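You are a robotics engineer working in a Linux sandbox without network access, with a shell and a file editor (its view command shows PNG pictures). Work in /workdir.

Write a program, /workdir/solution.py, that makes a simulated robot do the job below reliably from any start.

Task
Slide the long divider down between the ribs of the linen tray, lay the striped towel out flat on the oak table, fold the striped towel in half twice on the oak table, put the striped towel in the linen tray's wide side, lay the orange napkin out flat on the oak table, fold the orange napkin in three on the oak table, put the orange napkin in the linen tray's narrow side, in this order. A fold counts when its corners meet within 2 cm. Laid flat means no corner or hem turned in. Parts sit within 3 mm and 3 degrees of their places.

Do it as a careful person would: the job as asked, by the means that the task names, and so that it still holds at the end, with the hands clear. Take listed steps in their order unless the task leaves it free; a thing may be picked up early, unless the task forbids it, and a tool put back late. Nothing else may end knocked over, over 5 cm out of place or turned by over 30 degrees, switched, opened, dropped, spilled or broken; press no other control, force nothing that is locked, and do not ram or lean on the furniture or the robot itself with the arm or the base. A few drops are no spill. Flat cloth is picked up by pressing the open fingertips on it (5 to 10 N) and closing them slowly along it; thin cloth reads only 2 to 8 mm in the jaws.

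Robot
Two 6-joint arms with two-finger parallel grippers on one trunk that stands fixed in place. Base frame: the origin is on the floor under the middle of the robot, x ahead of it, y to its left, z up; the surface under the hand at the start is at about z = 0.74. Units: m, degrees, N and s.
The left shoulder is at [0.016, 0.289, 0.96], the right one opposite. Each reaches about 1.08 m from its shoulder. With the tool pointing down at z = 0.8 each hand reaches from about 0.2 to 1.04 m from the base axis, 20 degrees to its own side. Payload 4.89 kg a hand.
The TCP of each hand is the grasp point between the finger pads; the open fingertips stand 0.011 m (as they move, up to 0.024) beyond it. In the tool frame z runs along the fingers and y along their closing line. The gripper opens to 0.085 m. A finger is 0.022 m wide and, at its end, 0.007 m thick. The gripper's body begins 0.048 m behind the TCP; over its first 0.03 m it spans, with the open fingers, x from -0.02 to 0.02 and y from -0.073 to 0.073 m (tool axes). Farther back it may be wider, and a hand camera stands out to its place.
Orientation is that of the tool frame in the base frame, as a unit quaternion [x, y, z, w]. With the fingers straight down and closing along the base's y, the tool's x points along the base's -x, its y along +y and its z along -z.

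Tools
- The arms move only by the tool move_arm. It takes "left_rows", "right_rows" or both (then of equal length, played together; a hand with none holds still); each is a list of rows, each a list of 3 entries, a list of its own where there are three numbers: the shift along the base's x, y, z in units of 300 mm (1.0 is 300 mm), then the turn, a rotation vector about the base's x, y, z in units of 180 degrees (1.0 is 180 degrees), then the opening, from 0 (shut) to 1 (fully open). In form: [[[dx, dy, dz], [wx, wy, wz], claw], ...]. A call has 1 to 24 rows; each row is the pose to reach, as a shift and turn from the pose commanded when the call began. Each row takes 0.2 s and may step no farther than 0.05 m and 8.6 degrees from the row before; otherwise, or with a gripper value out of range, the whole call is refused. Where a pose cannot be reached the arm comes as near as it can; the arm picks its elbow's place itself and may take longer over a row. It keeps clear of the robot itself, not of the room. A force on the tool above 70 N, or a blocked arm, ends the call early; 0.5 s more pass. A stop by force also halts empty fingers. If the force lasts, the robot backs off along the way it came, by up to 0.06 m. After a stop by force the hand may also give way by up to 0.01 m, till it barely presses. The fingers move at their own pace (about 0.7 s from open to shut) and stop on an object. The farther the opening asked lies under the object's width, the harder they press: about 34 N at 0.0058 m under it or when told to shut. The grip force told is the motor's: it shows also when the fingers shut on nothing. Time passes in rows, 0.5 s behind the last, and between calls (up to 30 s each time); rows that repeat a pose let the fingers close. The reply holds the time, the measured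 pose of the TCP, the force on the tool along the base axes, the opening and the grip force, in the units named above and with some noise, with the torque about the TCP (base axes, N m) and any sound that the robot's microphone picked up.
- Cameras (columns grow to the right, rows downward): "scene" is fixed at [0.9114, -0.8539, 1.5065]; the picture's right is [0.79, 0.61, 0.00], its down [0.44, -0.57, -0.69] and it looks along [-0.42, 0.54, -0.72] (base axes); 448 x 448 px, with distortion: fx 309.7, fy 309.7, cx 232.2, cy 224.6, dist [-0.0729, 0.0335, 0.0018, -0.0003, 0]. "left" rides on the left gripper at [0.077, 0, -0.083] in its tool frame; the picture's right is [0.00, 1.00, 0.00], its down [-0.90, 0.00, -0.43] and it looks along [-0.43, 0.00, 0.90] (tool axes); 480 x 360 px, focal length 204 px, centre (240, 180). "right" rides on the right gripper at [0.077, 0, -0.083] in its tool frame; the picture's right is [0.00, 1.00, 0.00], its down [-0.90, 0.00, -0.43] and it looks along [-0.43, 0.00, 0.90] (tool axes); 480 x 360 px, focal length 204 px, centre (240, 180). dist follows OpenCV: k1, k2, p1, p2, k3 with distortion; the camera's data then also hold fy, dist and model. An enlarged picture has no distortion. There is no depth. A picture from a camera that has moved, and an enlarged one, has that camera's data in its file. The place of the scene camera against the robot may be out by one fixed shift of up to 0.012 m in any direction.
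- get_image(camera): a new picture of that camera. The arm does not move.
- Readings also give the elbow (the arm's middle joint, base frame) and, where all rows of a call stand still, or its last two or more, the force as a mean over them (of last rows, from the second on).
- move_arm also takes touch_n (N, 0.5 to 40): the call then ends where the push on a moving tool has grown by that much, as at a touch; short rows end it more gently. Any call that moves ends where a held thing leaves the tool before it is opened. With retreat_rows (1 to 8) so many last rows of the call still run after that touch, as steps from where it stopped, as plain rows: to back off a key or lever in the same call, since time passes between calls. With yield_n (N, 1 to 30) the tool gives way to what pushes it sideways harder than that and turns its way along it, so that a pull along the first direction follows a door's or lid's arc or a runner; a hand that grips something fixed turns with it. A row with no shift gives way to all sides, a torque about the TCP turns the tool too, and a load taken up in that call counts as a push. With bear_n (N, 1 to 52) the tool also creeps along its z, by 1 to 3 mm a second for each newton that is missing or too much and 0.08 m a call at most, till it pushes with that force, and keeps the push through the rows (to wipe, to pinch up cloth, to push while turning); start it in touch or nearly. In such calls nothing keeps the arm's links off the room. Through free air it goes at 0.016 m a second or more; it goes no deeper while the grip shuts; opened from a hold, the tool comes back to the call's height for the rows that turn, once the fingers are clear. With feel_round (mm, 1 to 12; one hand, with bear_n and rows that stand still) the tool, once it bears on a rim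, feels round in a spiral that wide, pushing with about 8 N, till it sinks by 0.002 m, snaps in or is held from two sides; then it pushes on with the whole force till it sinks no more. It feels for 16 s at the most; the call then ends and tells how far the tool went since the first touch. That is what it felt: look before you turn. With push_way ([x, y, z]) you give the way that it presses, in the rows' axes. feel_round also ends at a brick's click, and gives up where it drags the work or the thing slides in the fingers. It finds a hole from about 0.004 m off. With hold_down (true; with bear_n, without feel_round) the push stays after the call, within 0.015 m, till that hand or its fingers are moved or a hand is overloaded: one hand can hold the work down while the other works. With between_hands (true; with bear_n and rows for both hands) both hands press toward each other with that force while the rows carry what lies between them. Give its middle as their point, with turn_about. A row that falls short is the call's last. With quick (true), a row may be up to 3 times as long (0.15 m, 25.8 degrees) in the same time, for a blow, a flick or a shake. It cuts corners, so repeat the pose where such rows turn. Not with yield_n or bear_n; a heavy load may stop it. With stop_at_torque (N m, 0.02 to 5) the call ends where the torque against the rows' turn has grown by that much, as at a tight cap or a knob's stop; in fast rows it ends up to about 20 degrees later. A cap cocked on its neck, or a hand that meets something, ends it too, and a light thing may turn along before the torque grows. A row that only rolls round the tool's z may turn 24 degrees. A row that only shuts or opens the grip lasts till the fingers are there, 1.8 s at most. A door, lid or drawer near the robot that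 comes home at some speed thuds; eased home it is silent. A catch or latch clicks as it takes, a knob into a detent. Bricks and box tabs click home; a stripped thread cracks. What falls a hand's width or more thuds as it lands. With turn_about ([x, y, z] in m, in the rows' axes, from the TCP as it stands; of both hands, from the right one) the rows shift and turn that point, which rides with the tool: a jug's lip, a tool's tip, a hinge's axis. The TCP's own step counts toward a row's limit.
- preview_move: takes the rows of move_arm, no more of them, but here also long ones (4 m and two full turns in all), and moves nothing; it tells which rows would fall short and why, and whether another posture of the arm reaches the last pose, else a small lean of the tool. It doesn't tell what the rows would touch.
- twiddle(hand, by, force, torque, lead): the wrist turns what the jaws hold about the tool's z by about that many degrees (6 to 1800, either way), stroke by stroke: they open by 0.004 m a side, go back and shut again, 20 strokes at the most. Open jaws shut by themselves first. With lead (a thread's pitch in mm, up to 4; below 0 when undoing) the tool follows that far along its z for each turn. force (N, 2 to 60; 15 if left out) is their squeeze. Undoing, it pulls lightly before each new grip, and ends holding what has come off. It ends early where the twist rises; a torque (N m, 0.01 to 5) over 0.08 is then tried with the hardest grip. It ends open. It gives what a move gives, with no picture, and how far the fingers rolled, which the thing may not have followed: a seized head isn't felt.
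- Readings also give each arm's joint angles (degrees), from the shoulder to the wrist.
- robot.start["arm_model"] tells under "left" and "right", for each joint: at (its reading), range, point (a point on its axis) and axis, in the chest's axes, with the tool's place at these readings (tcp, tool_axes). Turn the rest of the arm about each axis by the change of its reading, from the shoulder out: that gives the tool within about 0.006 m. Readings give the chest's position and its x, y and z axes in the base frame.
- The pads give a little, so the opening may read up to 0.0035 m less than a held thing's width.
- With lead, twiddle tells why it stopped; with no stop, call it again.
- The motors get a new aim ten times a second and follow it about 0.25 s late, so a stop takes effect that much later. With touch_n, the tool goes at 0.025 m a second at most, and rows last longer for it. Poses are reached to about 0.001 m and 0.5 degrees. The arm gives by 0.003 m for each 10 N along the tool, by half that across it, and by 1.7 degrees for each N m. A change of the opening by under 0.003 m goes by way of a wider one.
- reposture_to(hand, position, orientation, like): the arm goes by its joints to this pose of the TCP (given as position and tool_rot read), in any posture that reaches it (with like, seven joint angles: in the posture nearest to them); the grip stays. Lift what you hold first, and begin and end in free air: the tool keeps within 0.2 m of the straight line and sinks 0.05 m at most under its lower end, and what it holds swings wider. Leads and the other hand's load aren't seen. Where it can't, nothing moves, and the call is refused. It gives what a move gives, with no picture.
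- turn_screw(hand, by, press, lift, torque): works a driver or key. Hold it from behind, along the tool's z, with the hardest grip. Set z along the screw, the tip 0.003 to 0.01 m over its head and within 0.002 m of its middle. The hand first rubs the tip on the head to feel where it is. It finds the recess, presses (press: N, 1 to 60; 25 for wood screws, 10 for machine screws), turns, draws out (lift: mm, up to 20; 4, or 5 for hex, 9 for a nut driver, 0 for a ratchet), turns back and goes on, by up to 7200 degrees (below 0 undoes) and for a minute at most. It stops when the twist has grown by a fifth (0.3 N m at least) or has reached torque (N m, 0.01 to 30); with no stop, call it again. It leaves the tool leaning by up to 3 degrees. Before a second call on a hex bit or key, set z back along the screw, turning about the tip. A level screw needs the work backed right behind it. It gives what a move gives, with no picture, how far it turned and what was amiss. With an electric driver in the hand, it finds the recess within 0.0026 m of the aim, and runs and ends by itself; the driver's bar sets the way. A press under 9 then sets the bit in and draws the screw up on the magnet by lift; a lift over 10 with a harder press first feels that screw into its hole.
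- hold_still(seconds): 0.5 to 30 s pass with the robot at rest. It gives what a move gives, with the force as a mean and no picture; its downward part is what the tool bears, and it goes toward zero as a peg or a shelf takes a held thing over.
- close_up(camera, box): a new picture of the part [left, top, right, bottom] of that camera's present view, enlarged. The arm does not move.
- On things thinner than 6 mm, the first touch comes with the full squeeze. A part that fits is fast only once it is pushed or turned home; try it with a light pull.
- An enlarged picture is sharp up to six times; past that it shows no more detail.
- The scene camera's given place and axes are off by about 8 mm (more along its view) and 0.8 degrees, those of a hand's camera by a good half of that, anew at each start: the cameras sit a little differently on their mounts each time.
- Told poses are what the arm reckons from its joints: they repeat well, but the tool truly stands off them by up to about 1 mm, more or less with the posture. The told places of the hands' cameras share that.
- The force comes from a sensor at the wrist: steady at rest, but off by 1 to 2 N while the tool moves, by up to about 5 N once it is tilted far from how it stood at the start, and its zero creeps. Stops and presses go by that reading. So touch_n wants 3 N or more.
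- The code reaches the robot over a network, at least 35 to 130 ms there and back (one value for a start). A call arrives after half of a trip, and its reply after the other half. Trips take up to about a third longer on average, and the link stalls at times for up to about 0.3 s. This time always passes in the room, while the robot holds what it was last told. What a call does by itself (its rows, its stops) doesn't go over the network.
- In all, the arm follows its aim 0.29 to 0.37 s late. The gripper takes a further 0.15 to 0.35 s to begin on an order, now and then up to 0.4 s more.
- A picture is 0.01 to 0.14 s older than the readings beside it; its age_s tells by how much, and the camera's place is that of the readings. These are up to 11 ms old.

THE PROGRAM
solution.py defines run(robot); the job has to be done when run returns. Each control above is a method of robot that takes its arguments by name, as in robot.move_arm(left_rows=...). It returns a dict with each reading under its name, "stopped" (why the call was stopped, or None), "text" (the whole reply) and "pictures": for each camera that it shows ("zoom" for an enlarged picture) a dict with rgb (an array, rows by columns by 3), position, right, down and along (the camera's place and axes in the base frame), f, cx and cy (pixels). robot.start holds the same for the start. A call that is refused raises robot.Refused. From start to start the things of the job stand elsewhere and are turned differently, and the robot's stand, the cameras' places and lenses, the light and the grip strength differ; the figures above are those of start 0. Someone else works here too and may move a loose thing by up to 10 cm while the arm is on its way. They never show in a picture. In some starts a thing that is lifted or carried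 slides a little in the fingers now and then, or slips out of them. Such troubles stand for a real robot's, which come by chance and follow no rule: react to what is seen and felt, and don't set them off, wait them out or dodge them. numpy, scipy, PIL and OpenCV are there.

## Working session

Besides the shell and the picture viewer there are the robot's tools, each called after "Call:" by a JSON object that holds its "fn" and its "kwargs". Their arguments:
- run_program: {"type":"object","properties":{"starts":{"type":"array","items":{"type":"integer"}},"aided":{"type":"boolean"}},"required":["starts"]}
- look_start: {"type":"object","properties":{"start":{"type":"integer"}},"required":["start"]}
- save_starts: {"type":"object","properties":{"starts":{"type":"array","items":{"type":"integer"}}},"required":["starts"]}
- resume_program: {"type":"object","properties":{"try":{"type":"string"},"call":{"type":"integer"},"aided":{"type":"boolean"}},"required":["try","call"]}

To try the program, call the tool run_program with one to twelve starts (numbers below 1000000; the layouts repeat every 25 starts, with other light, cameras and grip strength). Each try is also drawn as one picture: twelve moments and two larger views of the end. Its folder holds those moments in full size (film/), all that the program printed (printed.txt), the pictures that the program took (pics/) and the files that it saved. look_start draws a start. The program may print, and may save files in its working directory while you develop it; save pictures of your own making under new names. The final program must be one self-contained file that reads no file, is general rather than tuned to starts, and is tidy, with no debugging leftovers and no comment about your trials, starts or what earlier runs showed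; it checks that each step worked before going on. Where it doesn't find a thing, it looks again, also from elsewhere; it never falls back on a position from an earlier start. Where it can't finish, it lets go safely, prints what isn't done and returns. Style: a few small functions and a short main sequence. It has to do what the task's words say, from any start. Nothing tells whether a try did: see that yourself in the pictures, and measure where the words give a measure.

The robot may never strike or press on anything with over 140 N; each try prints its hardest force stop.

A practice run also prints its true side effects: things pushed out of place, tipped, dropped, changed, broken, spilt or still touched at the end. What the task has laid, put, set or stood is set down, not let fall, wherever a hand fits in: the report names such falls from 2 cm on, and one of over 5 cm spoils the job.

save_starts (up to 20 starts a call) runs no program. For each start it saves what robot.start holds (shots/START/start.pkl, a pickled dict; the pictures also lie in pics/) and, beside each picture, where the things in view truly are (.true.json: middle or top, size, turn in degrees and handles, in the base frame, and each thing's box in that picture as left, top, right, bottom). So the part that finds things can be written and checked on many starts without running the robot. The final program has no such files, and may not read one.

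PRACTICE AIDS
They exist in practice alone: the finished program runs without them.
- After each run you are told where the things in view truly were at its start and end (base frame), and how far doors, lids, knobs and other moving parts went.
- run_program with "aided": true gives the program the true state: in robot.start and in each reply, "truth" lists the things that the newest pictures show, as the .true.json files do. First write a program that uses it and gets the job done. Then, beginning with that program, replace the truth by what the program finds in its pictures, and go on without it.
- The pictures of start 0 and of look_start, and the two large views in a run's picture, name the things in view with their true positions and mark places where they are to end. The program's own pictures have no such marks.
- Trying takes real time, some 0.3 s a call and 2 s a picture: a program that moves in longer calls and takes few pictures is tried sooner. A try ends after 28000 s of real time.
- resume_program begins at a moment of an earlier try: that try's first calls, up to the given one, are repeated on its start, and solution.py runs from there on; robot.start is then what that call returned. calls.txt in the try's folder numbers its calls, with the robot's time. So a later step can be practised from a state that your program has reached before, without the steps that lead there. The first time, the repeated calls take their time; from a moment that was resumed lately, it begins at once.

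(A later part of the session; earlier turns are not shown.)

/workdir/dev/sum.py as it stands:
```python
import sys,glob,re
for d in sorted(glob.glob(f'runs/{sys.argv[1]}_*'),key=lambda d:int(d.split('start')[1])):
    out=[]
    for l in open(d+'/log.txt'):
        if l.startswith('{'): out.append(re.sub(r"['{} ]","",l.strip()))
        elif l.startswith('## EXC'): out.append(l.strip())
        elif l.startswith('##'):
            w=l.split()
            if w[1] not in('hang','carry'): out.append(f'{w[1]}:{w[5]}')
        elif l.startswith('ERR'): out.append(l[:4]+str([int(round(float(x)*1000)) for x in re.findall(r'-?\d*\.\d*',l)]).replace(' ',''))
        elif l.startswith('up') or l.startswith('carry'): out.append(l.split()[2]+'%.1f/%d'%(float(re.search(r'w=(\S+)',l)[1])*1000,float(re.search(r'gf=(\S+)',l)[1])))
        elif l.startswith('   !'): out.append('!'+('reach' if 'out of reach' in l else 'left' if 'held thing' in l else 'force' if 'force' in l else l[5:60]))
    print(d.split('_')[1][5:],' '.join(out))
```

```bash
cd /workdir; python3 dev/sum.py 015; grep -h PIN runs/015_*/log.txt | sort -s -k2,2 | cut -c5-
```

```text
0 k:7,nap:False,roll:30,push:0.015 !left !reach !reach pulled:0.73 l2.3/14 r2.0/34 laid:0.69 !reach !reach flat:0.86 l2.3/3 r2.9/6 laid:0.7 !reach !reach flat:0.94
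1 k:5,nap:False,roll:30,push:0.006 !reach !reach pulled:0.78 !left l0.3/0 r1.9/34 l2.8/4 laid:0.7 !reach !reach flat:0.77 l1.9/35 r2.5/4 laid:0.52 !reach !reach flat:0.62
2 k:8,nap:False,roll:40,push:0.006 !left pulled:0.88 l2.3/2 r1.5/2 laid:0.76 flat:0.93 !left l2.3/20 r0.8/0 r1.9/19 laid:0.68 flat:0.89
3 k:0,nap:False,roll:40,push:0.006 pulled:0.73 !left l0.0/27 r1.1/8 l2.5/10 r2.8/7 laid:0.72 !reach !reach flat:1.0 !159.8 stopped in row 6 (right hand): the arm was blocke !left flat:1.0 !left l12.0/31 r2.8/11 ERRh[0,-294,2,-319,-22,-28] fold1:0.55 ERR1[-15,-32,13,-29] !left ERRa[-16,14,14,-14] ERRb[-21,28,21,3] l3.1/33 r3.6/33 ERRh[42,-5,-1,14,-5,8] fold2:0.28 ERR2[64,-3,11,14,-1,8] l2.8/34 r2.5/33 ERRh[38,-1,-5,18,-8,13] relaid:0.28 ERR3[68,-4,12,18,9,9]
4 k:6,nap:False,roll:40,push:0.015 !reach !reach pulled:0.75 l0.0/0 r2.4/4 l2.4/13 laid:0.73 !reach !reach flat:0.96 !reach !reach flat:1.0 !left l3.6/10 r2.4/25 ERRh[0,-295,20,-310,4,-21] fold1:0.52 ERR1[32,-15,39,-15] !left ERRa[-15,13,11,-14] ERRb[-33,22,8,-24] l4.0/5 r4.0/34 ERRh[-7,37,-36,77,-1,37] fold2:0.27 ERR2[3,35,2,79,-1,39] !reach !reach !reach !reach l0.0/26 r0.0/28 ERRh[-1,35,-1,79,0,39] relaid:0.28 ERR3[-5,38,-8,82,-6,42]
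5 k:1,nap:False,roll:30,push:0.006 pulled:0.71 l2.4/8 r1.5/4 laid:0.77 flat:0.92 !left l2.4/6 r0.0/27 r2.7/6 laid:0.68 flat:0.93
6 k:2,nap:False,roll:40,push:0.015 pulled:0.77 !left l0.0/0 r2.8/4 l2.5/11 laid:0.69 flat:0.93 l2.8/7 r2.5/5 laid:0.69 flat:0.93
9 k:10,nap:True,roll:40,push:0.015 towed:0.48 pulled:0.83 l1.9/15 r1.9/12 laid:0.58 flat:0.91 l1.9/13 r1.9/14 laid:0.56 flat:0.92
11 k:3,nap:False,roll:30,push:0.015 pulled:0.85 l2.2/4 r2.2/11 laid:0.7 flat:0.94 l2.2/7 r2.2/7 laid:0.69 flat:0.94
12 k:11,nap:True,roll:30,push:0.015 towed:0.45 pulled:0.78 l1.9/7 r1.9/19 laid:0.64 flat:1.0 l1.9/19 r1.9/19 z:0.33 l0.0/14 r1.9/19 ERRh[137,-171,78,-233,0,-48] relaid:0.28
14 k:9,nap:True,roll:30,push:0.006 towed:0.56 pulled:0.83 l2.1/24 r2.4/2 laid:0.63 flat:0.99 l2.1/8 r2.1/22 z:0.37 l0.0/17 r2.1/23 ERRh[140,-188,73,-215,-1,-57] relaid:0.3
23 k:4,nap:False,roll:40,push:0.006 pulled:0.7 !left l2.4/22 r0.0/17 r2.4/8 laid:0.74 flat:0.98 flat:1.0 !left l2.7/22 r2.7/7 ERRh[2,-295,3,-319,-26,-28] fold1:0.54 ERR1[-21,-26,4,-24] !left ERRa[-13,15,13,-14] ERRb[-15,18,10,-11] l3.9/4 r14.1/19 ERRh[17,-2,-21,95,-21,114] fold2:0.3 ERR2[32,-9,69,87,-42,100] l2.7/21 r0.0/17 ERRh[0,66,0,99,0,84] relaid:0.22 ERR3[48,73,19,105,-68,54]
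A l 0.14 27 23 2.7/7 r -0.12 16 19 2.7/6
A l -0.05 23 23 3.1/5 r -0.23 18 18 2.5/13
A l 0.21 22 24 2.8/5 r -0.25 23 14 2.8/8
B l 0.15 30 23 6.3/5 r 0.10 21 22 2.7/4
B l 0.17 57 25 3.6/7 r 0.12 25 24 2.5/33
B l 0.16 25 20 3.6/4 r 0.23 26 35 2.4/34
C l 0.04 33 25 6.0/4 r 0.09 27 21 2.4/22
C l 0.09 32 22 2.8/13 r 0.04 22 21 2.5/6
C l 0.12 26 21 2.4/35 r 0.21 24 28 8.4/9
D l 0.03 25 20 12.3/22 r 0.07 27 27 3.3/8
D l -0.00 25 21 12.9/34 r -0.26 27 24 2.8/11
D l -0.01 26 26 3.6/10 r -0.17 27 25 2.4/25
E l -0.08 33 30 14.1/20 r -0.03 37 35 2.4/22
E l 0.13 34 30 13.2/32 r -0.22 39 39 2.5/15
E l 0.13 41 36 3.6/4 r 0.01 36 56 3.2/34
```

```bash
cd /workdir && ls && cat dev/base.py && cat dev/cloth2.py
```

```text
dev
pics
runs
shots
solution.py
start0
import time, pickle
import numpy as np
import cv2
from scipy.spatial.transform import Rotation as Rot

HANDS = ("left", "right")
DOWN = Rot.from_quat([0, 1, 0, 0])
UP = np.array([0, 0, 1.0])
TIP = 0.024
TABLE = 0.74
CAM = np.array([0.077, 0, -0.083])
np.set_printoptions(precision=4, suppress=True, linewidth=200)

def log(*a):
    with open("log.txt", "a") as f: print(*a, file=f)

def tool(yaw=0.0, pitch=0.0):
    return Rot.from_euler("yz", [-pitch, yaw], degrees=True) * DOWN
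def unit(v):
    return np.asarray(v, float) / np.linalg.norm(v)
def heading(v):
    return np.degrees(np.arctan2(v[1], v[0]))
def at(p, z):
    return np.array([p[0], p[1], z], float)
def view(c, yaw, pitch):
    r = tool(yaw, pitch)
    return (np.array(c) - r.apply(CAM), r, 1.0)
def tipat(p, r, c=None):
    return (np.array(p) - r.apply([0, 0, TIP]), r, c)
KNOWN = {}
def truth(rep):
    KNOWN.update({x["name"]: x for x in (rep.get("truth") or [])})
    return KNOWN

class Bot:
    def __init__(s, robot):
        s.r = robot
        s.last = robot.start
        s.claw = {h: (0.0 if s.last[h + "_gripper_force"] > 5 else min(1.0, max(0, s.width(h) / 0.085))) for h in HANDS}
        s.n = 0
        s.scene = robot.get_image(camera="scene")["pictures"]["scene"]
    def pos(s, h): return np.array(s.last[h + "_position"])
    def rot(s, h): return Rot.from_quat(s.last[h + "_tool_rot"])
    def tip(s, h): return s.pos(h) + s.rot(h).apply([0, 0, TIP])
    def width(s, h): return s.last[h + "_gripper_width"]
    def go(s, *ways, step=0.045, rows=1, hold=0, **kw):
        """ways: dicts hand -> (pos, rot, claw)"""
        now = {h: (s.pos(h), s.rot(h), s.claw[h]) for h in ways[0]}
        path = []
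        for way in ways:
            goal = {h: tuple(a if a is not None else b for a, b in zip(tuple(way[h]) + (None, None), now[h])) for h in now}
            turn = {h: (goal[h][1] * now[h][1].inv()).as_rotvec() for h in now}
            n = int(np.ceil(max(max(np.linalg.norm(goal[h][0] - now[h][0]) / step, np.degrees(np.linalg.norm(turn[h])) / 7.5, rows) for h in now)))
            for t in np.arange(1, n + 1) / n:
                path.append({h: (now[h][0] + t * (goal[h][0] - now[h][0]), Rot.from_rotvec(t * turn[h]) * now[h][1], now[h][2] + t * (goal[h][2] - now[h][2])) for h in now})
            now = path[-1]
        path += [path[-1]] * hold
        for i in range(0, len(path), 24):
            part = path[i:i + 24]
            args = {h + "_rows": [[((w[h][0] - s.pos(h)) / 0.3).tolist(), ((w[h][1] * s.rot(h).inv()).as_rotvec() / np.pi).tolist(), float(np.clip(w[h][2], 0, 1))] for w in part] for h in now}
            s.last = s.r.move_arm(**args, **kw)
            for h in now: s.claw[h] = part[-1][h][2]
            extra = [l for l in s.last["text"].split("\n") if not l.startswith(("left_", "right_", "chest", "time", "left joints", "right joints")) and "stops so far" not in l]
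            if extra: log("   !", s.last["time"], " | ".join(extra)[:260])
            if s.last["stopped"]: break
            if "out of reach" in s.last["text"]: return "short"
        return s.last["stopped"]
    def keep(s, name, rep):
        pickle.dump(rep, open(f"{s.n:02d}_{name}.pkl", "wb")); s.n += 1
        return rep
    def pic(s, cam, name=""):
        return s.keep(cam + name, s.r.get_image(camera=cam))
    def zoom(s, cam, box, name=""):
        return s.keep(cam + "z" + name, s.r.close_up(camera=cam, box=[int(b) for b in box]))
    def say(s, tag, *hs):
        l = s.last
        for h in hs:
            log(f"{tag}: t={l['time']} {h[0]} tip={s.tip(h)} F={l[h+'_contact_force']} w={l[h+'_gripper_width']} gf={l[h+'_gripper_force']}")
    def show(s, name, tag, c, rad=0.27):
        p = s.scene; d = np.array(c) - p["position"]; z = d @ p["along"]
        u, v, r = p["cx"] + p["f"] * (d @ p["right"]) / z, p["cy"] + p["f"] * (d @ p["down"]) / z, p["f"] * rad / z
        rep = s.r.close_up(camera="scene", box=[int(np.clip(x, 0, 448)) for x in (u - r, v - 0.75 * r, u + r, v + 0.75 * r)])
        cv2.imwrite(f"s{s.n:02d}_{tag}.png", rep["pictures"]["zoom"]["rgb"][..., ::-1]); s.n += 1
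X = np.array([1.0, 0, 0]); Y = np.array([0, 1.0, 0])
TOWEL, NAPKIN = "striped towel", "orange napkin"
def snap(b, h, tag=""):
    rep = b.r.get_image(camera=h); p = rep["pictures"][h]
    cv2.imwrite(f"s{b.n:02d}_{h[0]}{tag}.png", p["rgb"][..., ::-1])
    pickle.dump(dict(pic=p, truth=rep.get("truth"), state={k: v for k, v in b.last.items() if k.startswith(h)}), open(f"s{b.n:02d}_{h[0]}{tag}.pkl", "wb")); b.n += 1
    return p
def Rz(a): return Rot.from_euler("z", a, degrees=True)
def way(a): return Rz(a).apply(X)
def flat(v): return unit(at(v, 0))
def press(b, hs, force):
    for k in range(5):
        b.go({h: (None,) for h in hs}, rows=2, bear_n=force)
        if all(b.last[h + "_contact_force"][2] > force * 0.72 for h in hs): break
def stretch(h, p, r):
    w = p - r.apply([0, 0, TIP + 0.242]) - [0.06, 0.42 if h == "left" else -0.42, 0.96]
    return np.hypot(np.sqrt(max(w[:2] @ w[:2] - 0.134 ** 2, 0)) - 0.1, w[2])
def reaching(h, p, yaw, lean, shifts=()):
    while lean < 35 and max(stretch(h, p + d, tool(yaw, lean)) for d in (0, *shifts)) > 0.795: lean += 2
    return tool(yaw, lean)
def pair(p, q, lean=(8, 8), shifts=()):
    if (p - q) @ way(72) < 0: p, q = q, p
    v = flat(p - q); p, q = at(p, TABLE), at(q, TABLE)
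    return {"left": (p, reaching("left", p, heading(-v), lean[0], shifts)), "right": (q, reaching("right", q, heading(v), lean[1], shifts))}
def low(gap): return 0.009 - 0.0125 * (gap / 0.085) ** 3.5
def above(g, z, claw=None, shift=0):
    return {h: tipat(at(p + shift, TABLE + z), r, claw) for h, (p, r) in g.items()}
def pinch(b, g, gap=0.04, force=9.5, tries=3, steps=2, lift=0.02, look=False, first=None):
    b.go(above(g, 0.12, gap / 0.085))
    for attempt in range(tries):
        b.go(above(g, 0.03, gap / 0.085), above(g, low(gap)))
        press(b, g, force); b.say("bear", *g)
        if look:
            for h in g: snap(b, h, "bear")
        for hs in ([[first], [h for h in g if h != first]] if first and len(g) == 2 else [g]):
            for k in range(3):
                if not b.go({h: (None, None, 0.0) for h in hs}, rows=steps if k == 0 else 1, bear_n=force): break
            b.go({h: (b.pos(h) + UP * lift,) for h in hs}, step=0.012); b.say("up", *hs)
        g = {h: (p - 0.005 * flat(r.apply(X)), r) for h, (p, r) in g.items() if not 0.0012 <= b.width(h) < 0.03}
        if not g: return True
        b.go({h: (None, None, gap / 0.085) for h in g})
    raise RuntimeError("no grip")
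def carry(b, *ways, **kw):
    for w in ways if kw.pop("each", 0) else [None]:
        stop = b.go(*(ways if w is None else [w]), **kw)
        if stop and stop != "short": b.go(ways[-1] if w is None else w, **kw)
def frame(g):
    """pose(mid point, height, line heading, extra span) for two holding hands"""
    mid = np.mean([p for p, r in g.values()], 0); line0 = heading(g["left"][0] - g["right"][0])
    def pose(c, z, line=None, more=0.0):
        T = Rz(0 if line is None else line - line0)
        return {h: tipat(at(c + T.apply(p - mid + unit(p - mid) * more / 2), TABLE + z), T * r) for h, (p, r) in g.items()}
    return mid, pose
def release(b, hs, gap=0.03, shift=0):
    b.go({h: (None, None, gap / 0.085) for h in hs})
    b.go({h: (b.pos(h) + UP * 0.03 + shift,) for h in hs}, {h: (b.pos(h) + UP * 0.11 + shift,) for h in hs}, step=0.03)
def slide(b, g, move, force=4, claw=0.0):
    b.go(above(g, 0.1, claw), above(g, 0.03), above(g, low(claw * 0.085)))
    press(b, g, force)
    b.go({h: (b.pos(h) + (move[h] if isinstance(move, dict) else move),) for h in g}, step=0.015, bear_n=force); b.say("slid", *g)
    b.go({h: (b.pos(h) + UP * 0.1,) for h in g})
def T(b, name): return truth(b.last)[name]
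def own(b, name): return np.array(T(b, name)["own_corners"])
def outline(b, name): return np.array(T(b, name)["corners"])
def side(c, u):
    """the two corners of the side of quadrilateral c that faces u, and their neighbours behind"""
    i = max(range(4), key=lambda i: flat((c[i] + c[i - 1]) - (c[i - 2] + c[i - 3])) @ u)
    return c[i], c[i - 1], c[i - 3], c[i - 2]
def inset(c, u, s, e, **kw):
    p, q, P, Q = side(c, u); v = flat(p - q)
    return pair(p + flat(P - p) * s - v * e, q + flat(Q - q) * s + v * e, **kw)
def report(b, name, tag):
    t = T(b, name); c = own(b, name)
    log("##", tag, "t", b.last["time"], "open", t["lies_open"], "top", t["top_z"], "sides", np.linalg.norm(c - np.roll(c, 1, 0), axis=1).round(3))
    log("    own", c.tolist(), "outline", t["corners"])
    return t["lies_open"]
def top_view(b, name, tag, line=90):
    c = outline(b, name).mean(0); v = way(line); l = c + way(max(line, 70)) * 0.4; l[0] = max(l[0], 0.4)
    b.go({"left": tipat(at(l, 0.95), tool(line - 180, 10)), "right": view(at(np.maximum(c - v * 0.04, [0.40, -9, 0]), 1.1), line, -5)})
    snap(b, "right", tag)
    return report(b, name, tag)

def tow(b, h, p, yaw, goal, turn, force=5):
    g = {h: (at(p, TABLE), tool(yaw))}
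    b.go(above(g, 0.1, 0.9), above(g, 0.03), above(g, low(0.077) + 0.003)); press(b, g, force)
    p0, r0 = b.pos(h), b.rot(h); d = at(goal - p, 0)
    b.go({h: (p0 + d, Rz(turn) * r0)}, step=0.02, bear_n=force); b.say("towed", h)
    b.go({h: (b.pos(h) + UP * 0.1,)})
def spread(b, N, L, x0, s=0.085, pull=0.12, back=0.8):
    c = outline(b, N)
    if pull:
        slide(b, inset(c, X, 0.014, 0.03, shifts=[X * pull]), X * pull); top_view(b, N, "pulled")
    l, s1 = L - s - 0.02, s - 0.02; c = outline(b, N); top = at([x0, c[:, 1].mean()], 0)
    g = inset(c, X, s, 0.022); mid, pose = frame(g)
    g = inset(c, X, s, 0.022, shifts=[at(top - mid, l + 0.03)]); pinch(b, g); mid, pose = frame(g)
    carry(b, pose((mid + top) / 2, l * 0.7), pose(top, l + 0.03, 90), step=0.035, hold=3); b.say("hang", *g); report(b, N, "hang")
    e = top + X * (l + 0.01)
    carry(b, pose(top + X * (l - s1 + 0.02), s1 + 0.025, 90), pose(e, s1 + 0.012, 90), step=0.03)
    carry(b, pose(e - X * s1 * 0.7, s1 * 0.6, 90), pose(e - X * s1 * back, 0.01, 90), step=0.02)
    release(b, g); top_view(b, N, "laid")
    c = outline(b, N); p, q, P, Q = side(c, X); pull = L - (p + q - P - Q)[0] / 2 + 0.02
    slide(b, inset(c, X, 0.011, 0.03, shifts=[X * pull]), X * pull)
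    return top_view(b, N, "flat")

def gather(b, g, gap, to, rows, force=9.5):
    b.go(above(g, 0.06, gap / 0.085)); b.go(above(g, 0.03), above(g, low(gap))); press(b, g, force)
    m = [float(b.rot(h).inv().apply(b.last[h + "_moment"])[0]) for h in g]
    for k in range(3):
        if not b.go({h: (None, None, to / 0.085) for h in g}, rows=rows if k == 0 else 1, bear_n=force): break
    return m
def lay(b, N, g, half, p, line, lift=0.05):
    mid, pose = frame(g); u = way(line - 90); line0 = heading(g["left"][0] - g["right"][0])
    carry(b, pose(mid, half * 0.6), pose(mid, half + 0.0), pose((mid + p) / 2, half + lift, (line + line0) / 2), pose(p - u * 0.03, half + lift, line), step=0.03, hold=8)
    b.say("up", *g); report(b, N, "hang"); b.show(N, "hang", at(p, 0.85)); c = own(b, N)
    log("ERRh", np.array([((c[i] - c[0]) @ UP, (c[i] - c[0]) @ way(line)) for i in (1, 2, 3)]).ravel().round(3))
    carry(b, pose(p - u * 0.02, half + 0.02, line), pose(p + u * half * 0.75, half * 0.45, line), pose(p + u * (half + 0.01), 0.008, line), step=0.02)
    release(b, g, shift=u * 0.02)
    return u
def rolled(r, u, a): return Rot.from_rotvec(np.cross(UP, u) * np.radians(a)) * r
def bite(b, g, u, gap, roll, push):
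    s, c = np.sin(np.radians(roll)), np.cos(np.radians(roll))
    def pose(d, z, claw): return {h: tipat(at(p + u * (d - gap / 2 * c), TABLE + z + (0.007 + gap / 2) * s), rolled(r, u, roll), claw) for h, (p, r) in g.items()}
    b.go(pose(0.02, 0.08, gap / 0.085)); b.go(pose(0.02, 0.02, None), pose(0.015, 0.002, None), step=0.03); b.go(pose(-push, 0.002, None), step=0.012); b.say("bite", *g); snap(b, "right", "bite")
    b.go(pose(-push, 0.002, 0), rows=2); snap(b, "right", "bitten")
```

```bash
cd /workdir && cat dev/e11.py && cat dev/sum.py && cat dev/mont.py && ls runs | tail -30 && ls runs/015_start3 runs/015_start12
```

```text
KEYS = [0.657, 0.619, 0.73, 0.593, 0.633, 0.653, 0.746, 0.591, 0.662, 0.704, 0.712, 0.663]
def variant(k): return dict(k=k, nap=k > 8, roll=[40, 30][k % 2], push=[0.006, 0.015][k // 2 % 2])
def middle(b, N):
    c = own(b, N); p, q = (c[0] + c[3]) / 2, (c[1] + c[2]) / 2; v = flat(p - q)
    return pair(p - v * 0.022, q + v * 0.022, (5, 5))
def trial(b, N, kind):
    if kind == "D":
        gather(b, middle(b, N), 0.075, 0.05, 3); b.go({h: (b.pos(h) + UP * 0.05,) for h in HANDS})
    g = middle(b, N); c0 = own(b, N)
    m = gather(b, g, *dict(A=(0.04, 0, 2), B=(0.06, 0, 2), C=(0.06, 0, 10), D=(0.055, 0, 3), E=(0.08, 0, 4))[kind])
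    d = (own(b, N) - c0)[:, 0] * 1000
    log("PIN", kind, "l %.2f %d %d %.1f/%d" % (m[0], d[0], -d[3], b.width("left") * 1000, b.last["left_gripper_force"]), "r %.2f %d %d %.1f/%d" % (m[1], d[1], -d[2], b.width("right") * 1000, b.last["right_gripper_force"]))
    return g
def towel(b, V, tab, tray):
    N = TOWEL; c = outline(b, N); p, q, _, _ = side(c, X); a = heading(p - q) % 180 - 90
    x0 = max(tab[0] - 0.37, 0.335)
    tow(b, "right", c.mean(0) - X * 0.01, a, at([x0 + 0.11, tab[1] - 0.425], 0), -a)
    if spread(b, N, 0.44, x0) < 0.96 and spread(b, N, 0.44, x0, pull=0) < 0.96: return
    slide(b, inset(outline(b, N), -X, 0.015, 0.03), -X * (outline(b, N)[:, 0].min() - x0))
    for i, kind in enumerate("ABCE"):
        g = trial(b, N, kind); release(b, g, 0.04); u = X * (-1) ** i; c = own(b, N); d = u * (0.445 - min(c[3][0] - c[0][0], c[2][0] - c[1][0]))
        slide(b, inset(outline(b, N), u, 0.015, 0.03, shifts=[d]), d)
    if top_view(b, N, "flat") < 0.95: return
    g = trial(b, N, "D"); l1 = 122; work = np.array([max(0.48, tab[0] - 0.19), tab[1] - 0.33, 0])
    u = lay(b, N, g, 0.18, work - way(l1 - 90) * 0.11, l1)
    top_view(b, N, "fold1", l1); c = own(b, N); log("ERR1", np.array([((c[i] - c[j]) @ u, (c[i] - c[j]) @ way(l1)) for i, j in ((3, 0), (2, 1))]).ravel().round(3))
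    def across():
        c = own(b, N); p, q, _, _ = side(outline(b, N), u); free = c.mean(0) + u * abs((c[0] + c[1] - c[2] - c[3]) @ u) / 4
        return pair(free + u * 0.018, (p + q) / 2 - u * 0.018, (8, 6))
    gather(b, across(), 0.08, 0.055, 4); b.go({h: (b.pos(h) + UP * 0.05,) for h in HANDS}); snap(b, "right", "ridge"); snap(b, "left", "ridge")
    log("ERRa", ((own(b, N) - c) @ way(l1)).round(3)); c = own(b, N)
    g = across(); gather(b, g, 0.055, 0, 4); log("ERRb", ((own(b, N) - c) @ way(l1)).round(3))
    u = lay(b, N, g, 0.105, work - X * 0.06, 80)
    top_view(b, N, "fold2"); c = own(b, N); log("ERR2", np.array([((c[i] - c[0]) @ u, (c[i] - c[0]) @ way(80)) for i in (1, 2, 3)]).ravel().round(3))
    p, q, P, Q = side(outline(b, N), u); u = way(heading(p - q) % 180 - 90); g = inset(outline(b, N), u, 0, 0.025)
    bite(b, g, u, 0.04, V["roll"], V["push"])
    u = lay(b, N, g, 0.13, work - X * 0.06, 80)
    top_view(b, N, "relaid"); c = own(b, N); log("ERR3", np.array([((c[i] - c[0]) @ u, (c[i] - c[0]) @ way(80)) for i in (1, 2, 3)]).ravel().round(3))
def napkin(b, V, tab, tray):
    N = NAPKIN; L = 0.265
    c = own(b, N); a = heading(c[2] - c[3]); x0 = max(tab[0] - 0.34, 0.36)
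    tow(b, "right", outline(b, N).mean(0) - way(a) * 0.02, a + 90, at([x0 + 0.1, tab[1] - 0.24], 0), -a - 90)
    top_view(b, N, "towed")
    if spread(b, N, L, x0, s=0.07, pull=0.1) < 0.96 and spread(b, N, L, x0, s=0.07, pull=0) < 0.95: return
    p, q, P, Q = side(own(b, N), X); v = flat(p - q); u = flat(p + q - P - Q)
    g = pair(P + (p - P) / 3 - v * 0.02, Q + (q - Q) / 3 + v * 0.02); pinch(b, g, 0.05, steps=4); mid, pose = frame(g); R = L / 3
    carry(b, pose(mid + u * R * 0.4, 0.05), pose(mid + u * R, R - 0.025), pose(mid + u * (R * 1.45), 0.04), pose(mid + u * (2 * R - 0.03), 0.01), step=0.015)
    release(b, g, shift=u * 0.02); top_view(b, N, "z")
    p, q, P, Q = side(outline(b, N), -u); u = way(heading(p - q) % 180 + 90); g = inset(outline(b, N), u, 0, 0.025)
    bite(b, g, u, 0.04, V["roll"], V["push"])
    lay(b, N, g, 0.08, at([0.5, tab[1] - 0.24], 0), 90); top_view(b, N, "relaid")
def run(robot):
    b = Bot(robot); t = truth(robot.start)
    V = variant(KEYS.index(t["linen tray"]["centre"][0])); log(V)
    try: (napkin if V["nap"] else towel)(b, V, np.array(t["oak table"]["top"]), np.array(t["linen tray"]["centre"]))
    except Exception as e:
        import traceback; log(traceback.format_exc()); log("## EXC", repr(e))
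import sys,glob,re
for d in sorted(glob.glob(f'runs/{sys.argv[1]}_*'),key=lambda d:int(d.split('start')[1])):
    out=[]
    for l in open(d+'/log.txt'):
        if l.startswith('{'): out.append(re.sub(r"['{} ]","",l.strip()))
        elif l.startswith('## EXC'): out.append(l.strip())
        elif l.startswith('##'):
            w=l.split()
            if w[1] not in('hang','carry'): out.append(f'{w[1]}:{w[5]}')
        elif l.startswith('ERR'): out.append(l[:4]+str([int(round(float(x)*1000)) for x in re.findall(r'-?\d*\.\d*',l)]).replace(' ',''))
        elif l.startswith('up') or l.startswith('carry'): out.append(l.split()[2]+'%.1f/%d'%(float(re.search(r'w=(\S+)',l)[1])*1000,float(re.search(r'gf=(\S+)',l)[1])))
        elif l.startswith('   !'): out.append('!'+('reach' if 'out of reach' in l else 'left' if 'held thing' in l else 'force' if 'force' in l else l[5:60]))
    print(d.split('_')[1][5:],' '.join(out))
import sys,glob,os
from PIL import Image, ImageDraw
out=sys.argv[1]; cols=int(sys.argv[2]); fs=sys.argv[3:]
ims=[Image.open(f).convert('RGB') for f in fs]
sc=float(os.environ.get('SC',1))
ims=[i.resize((int(i.width*sc),int(i.height*sc)),Image.LANCZOS) for i in ims]
w=max(i.width for i in ims);h=max(i.height for i in ims)
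M=Image.new('RGB',(w*cols,h*((len(ims)+cols-1)//cols)))
for k,(i,f) in enumerate(zip(ims,fs)):
    ImageDraw.Draw(i).text((2,2),'/'.join(f.replace('/pics','').split('/')[-2:]),fill=(255,255,0))
    M.paste(i,(w*(k%cols),h*(k//cols)))
M.save(out)
012_start3
012_start4
012_start5
012_start6
012_start9
013_start2
014_start0
014_start1
014_start11
014_start12
014_start14
014_start2
014_start23
014_start3
014_start4
014_start5
014_start6
014_start9
015_start0
015_start1
015_start11
015_start12
015_start14
015_start2
015_start23
015_start3
015_start4
015_start5
015_start6
015_start9
runs/015_start12:
calls.txt
film
film.png
log.txt
pics
printed.txt
s00_rtowed.pkl
s00_rtowed.png
s01_rpulled.pkl
s01_rpulled.png
s02_rlaid.pkl
s02_rlaid.png
s03_rflat.pkl
s03_rflat.png
s04_rz.pkl
s04_rz.png
s05_rbite.pkl
s05_rbite.png
s06_rbitten.pkl
s06_rbitten.png
s07_hang.png
s08_rrelaid.pkl
s08_rrelaid.png
solution.py

runs/015_start3:
calls.txt
film
film.png
log.txt
pics
printed.txt
s00_rpulled.pkl
s00_rpulled.png
s01_rlaid.pkl
s01_rlaid.png
s02_rflat.pkl
s02_rflat.png
s03_rflat.pkl
s03_rflat.png
s04_hang.png
s05_rfold1.pkl
s05_rfold1.png
s06_rridge.pkl
s06_rridge.png
s07_lridge.pkl
s07_lridge.png
s08_hang.png
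s09_rfold2.pkl
s09_rfold2.png
s10_rbite.pkl
s10_rbite.png
s11_rbitten.pkl
s11_rbitten.png
s12_hang.png
s13_rrelaid.pkl
s13_rrelaid.png
solution.py
```

```bash
cd /workdir && python3 dev/sum.py 015 && SC=0.7 python3 dev/mont.py /tmp/m.png 4 runs/015_start12/s0*.png runs/015_start14/s0[3-8]*.png
```

```text
0 k:7,nap:False,roll:30,push:0.015 !left !reach !reach pulled:0.73 l2.3/14 r2.0/34 laid:0.69 !reach !reach flat:0.86 l2.3/3 r2.9/6 laid:0.7 !reach !reach flat:0.94
1 k:5,nap:False,roll:30,push:0.006 !reach !reach pulled:0.78 !left l0.3/0 r1.9/34 l2.8/4 laid:0.7 !reach !reach flat:0.77 l1.9/35 r2.5/4 laid:0.52 !reach !reach flat:0.62
2 k:8,nap:False,roll:40,push:0.006 !left pulled:0.88 l2.3/2 r1.5/2 laid:0.76 flat:0.93 !left l2.3/20 r0.8/0 r1.9/19 laid:0.68 flat:0.89
3 k:0,nap:False,roll:40,push:0.006 pulled:0.73 !left l0.0/27 r1.1/8 l2.5/10 r2.8/7 laid:0.72 !reach !reach flat:1.0 !159.8 stopped in row 6 (right hand): the arm was blocke !left flat:1.0 !left l12.0/31 r2.8/11 ERRh[0,-294,2,-319,-22,-28] fold1:0.55 ERR1[-15,-32,13,-29] !left ERRa[-16,14,14,-14] ERRb[-21,28,21,3] l3.1/33 r3.6/33 ERRh[42,-5,-1,14,-5,8] fold2:0.28 ERR2[64,-3,11,14,-1,8] l2.8/34 r2.5/33 ERRh[38,-1,-5,18,-8,13] relaid:0.28 ERR3[68,-4,12,18,9,9]
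4 k:6,nap:False,roll:40,push:0.015 !reach !reach pulled:0.75 l0.0/0 r2.4/4 l2.4/13 laid:0.73 !reach !reach flat:0.96 !reach !reach flat:1.0 !left l3.6/10 r2.4/25 ERRh[0,-295,20,-310,4,-21] fold1:0.52 ERR1[32,-15,39,-15] !left ERRa[-15,13,11,-14] ERRb[-33,22,8,-24] l4.0/5 r4.0/34 ERRh[-7,37,-36,77,-1,37] fold2:0.27 ERR2[3,35,2,79,-1,39] !reach !reach !reach !reach l0.0/26 r0.0/28 ERRh[-1,35,-1,79,0,39] relaid:0.28 ERR3[-5,38,-8,82,-6,42]
5 k:1,nap:False,roll:30,push:0.006 pulled:0.71 l2.4/8 r1.5/4 laid:0.77 flat:0.92 !left l2.4/6 r0.0/27 r2.7/6 laid:0.68 flat:0.93
6 k:2,nap:False,roll:40,push:0.015 pulled:0.77 !left l0.0/0 r2.8/4 l2.5/11 laid:0.69 flat:0.93 l2.8/7 r2.5/5 laid:0.69 flat:0.93
9 k:10,nap:True,roll:40,push:0.015 towed:0.48 pulled:0.83 l1.9/15 r1.9/12 laid:0.58 flat:0.91 l1.9/13 r1.9/14 laid:0.56 flat:0.92
11 k:3,nap:False,roll:30,push:0.015 pulled:0.85 l2.2/4 r2.2/11 laid:0.7 flat:0.94 l2.2/7 r2.2/7 laid:0.69 flat:0.94
12 k:11,nap:True,roll:30,push:0.015 towed:0.45 pulled:0.78 l1.9/7 r1.9/19 laid:0.64 flat:1.0 l1.9/19 r1.9/19 z:0.33 l0.0/14 r1.9/19 ERRh[137,-171,78,-233,0,-48] relaid:0.28
14 k:9,nap:True,roll:30,push:0.006 towed:0.56 pulled:0.83 l2.1/24 r2.4/2 laid:0.63 flat:0.99 l2.1/8 r2.1/22 z:0.37 l0.0/17 r2.1/23 ERRh[140,-188,73,-215,-1,-57] relaid:0.3
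23 k:4,nap:False,roll:40,push:0.006 pulled:0.7 !left l2.4/22 r0.0/17 r2.4/8 laid:0.74 flat:0.98 flat:1.0 !left l2.7/22 r2.7/7 ERRh[2,-295,3,-319,-26,-28] fold1:0.54 ERR1[-21,-26,4,-24] !left ERRa[-13,15,13,-14] ERRb[-15,18,10,-11] l3.9/4 r14.1/19 ERRh[17,-2,-21,95,-21,114] fold2:0.3 ERR2[32,-9,69,87,-42,100] l2.7/21 r0.0/17 ERRh[0,66,0,99,0,84] relaid:0.22 ERR3[48,73,19,105,-68,54]
```

View /tmp/m.png

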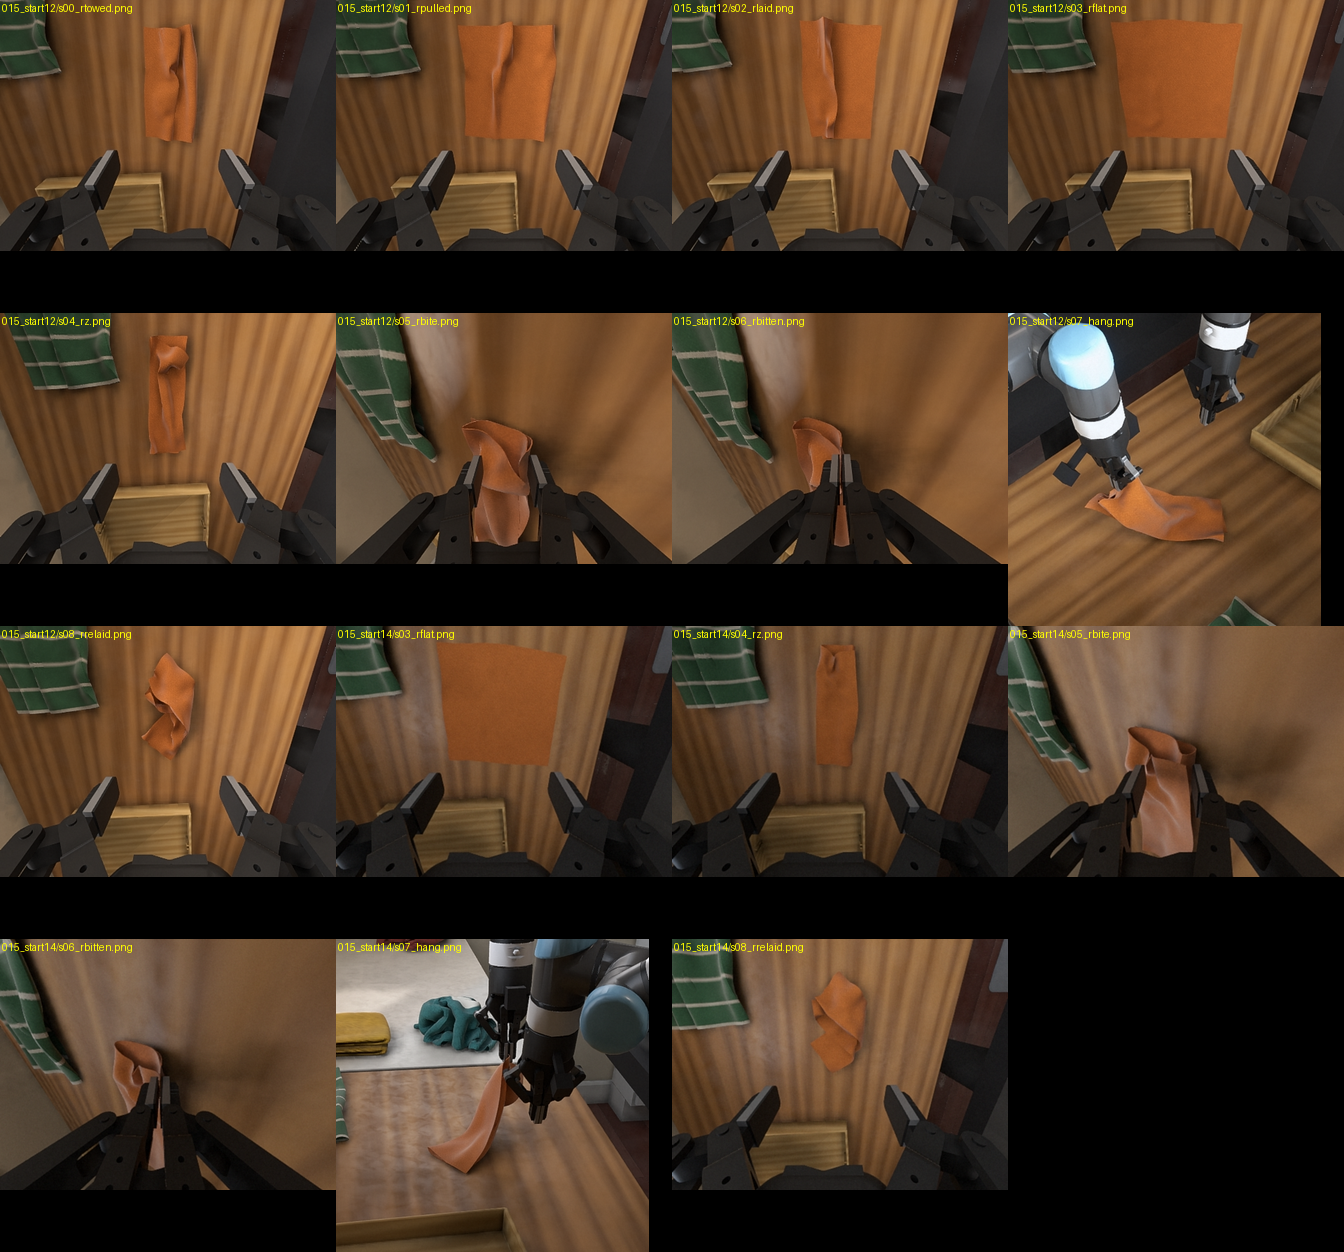

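```bash
cd /workdir && SC=0.7 python3 dev/mont.py /tmp/m.png 4 runs/015_start3/s*.png runs/015_start4/s09*.png runs/015_start6/s02*.png; cat runs/015_start3/printed.txt | head -20; tail -3 runs/015_start3/calls.txt | cut -c1-300
```

```text
166 329.2 s move_arm
167 331.9 s move_arm
168 332.0 s get_image
```

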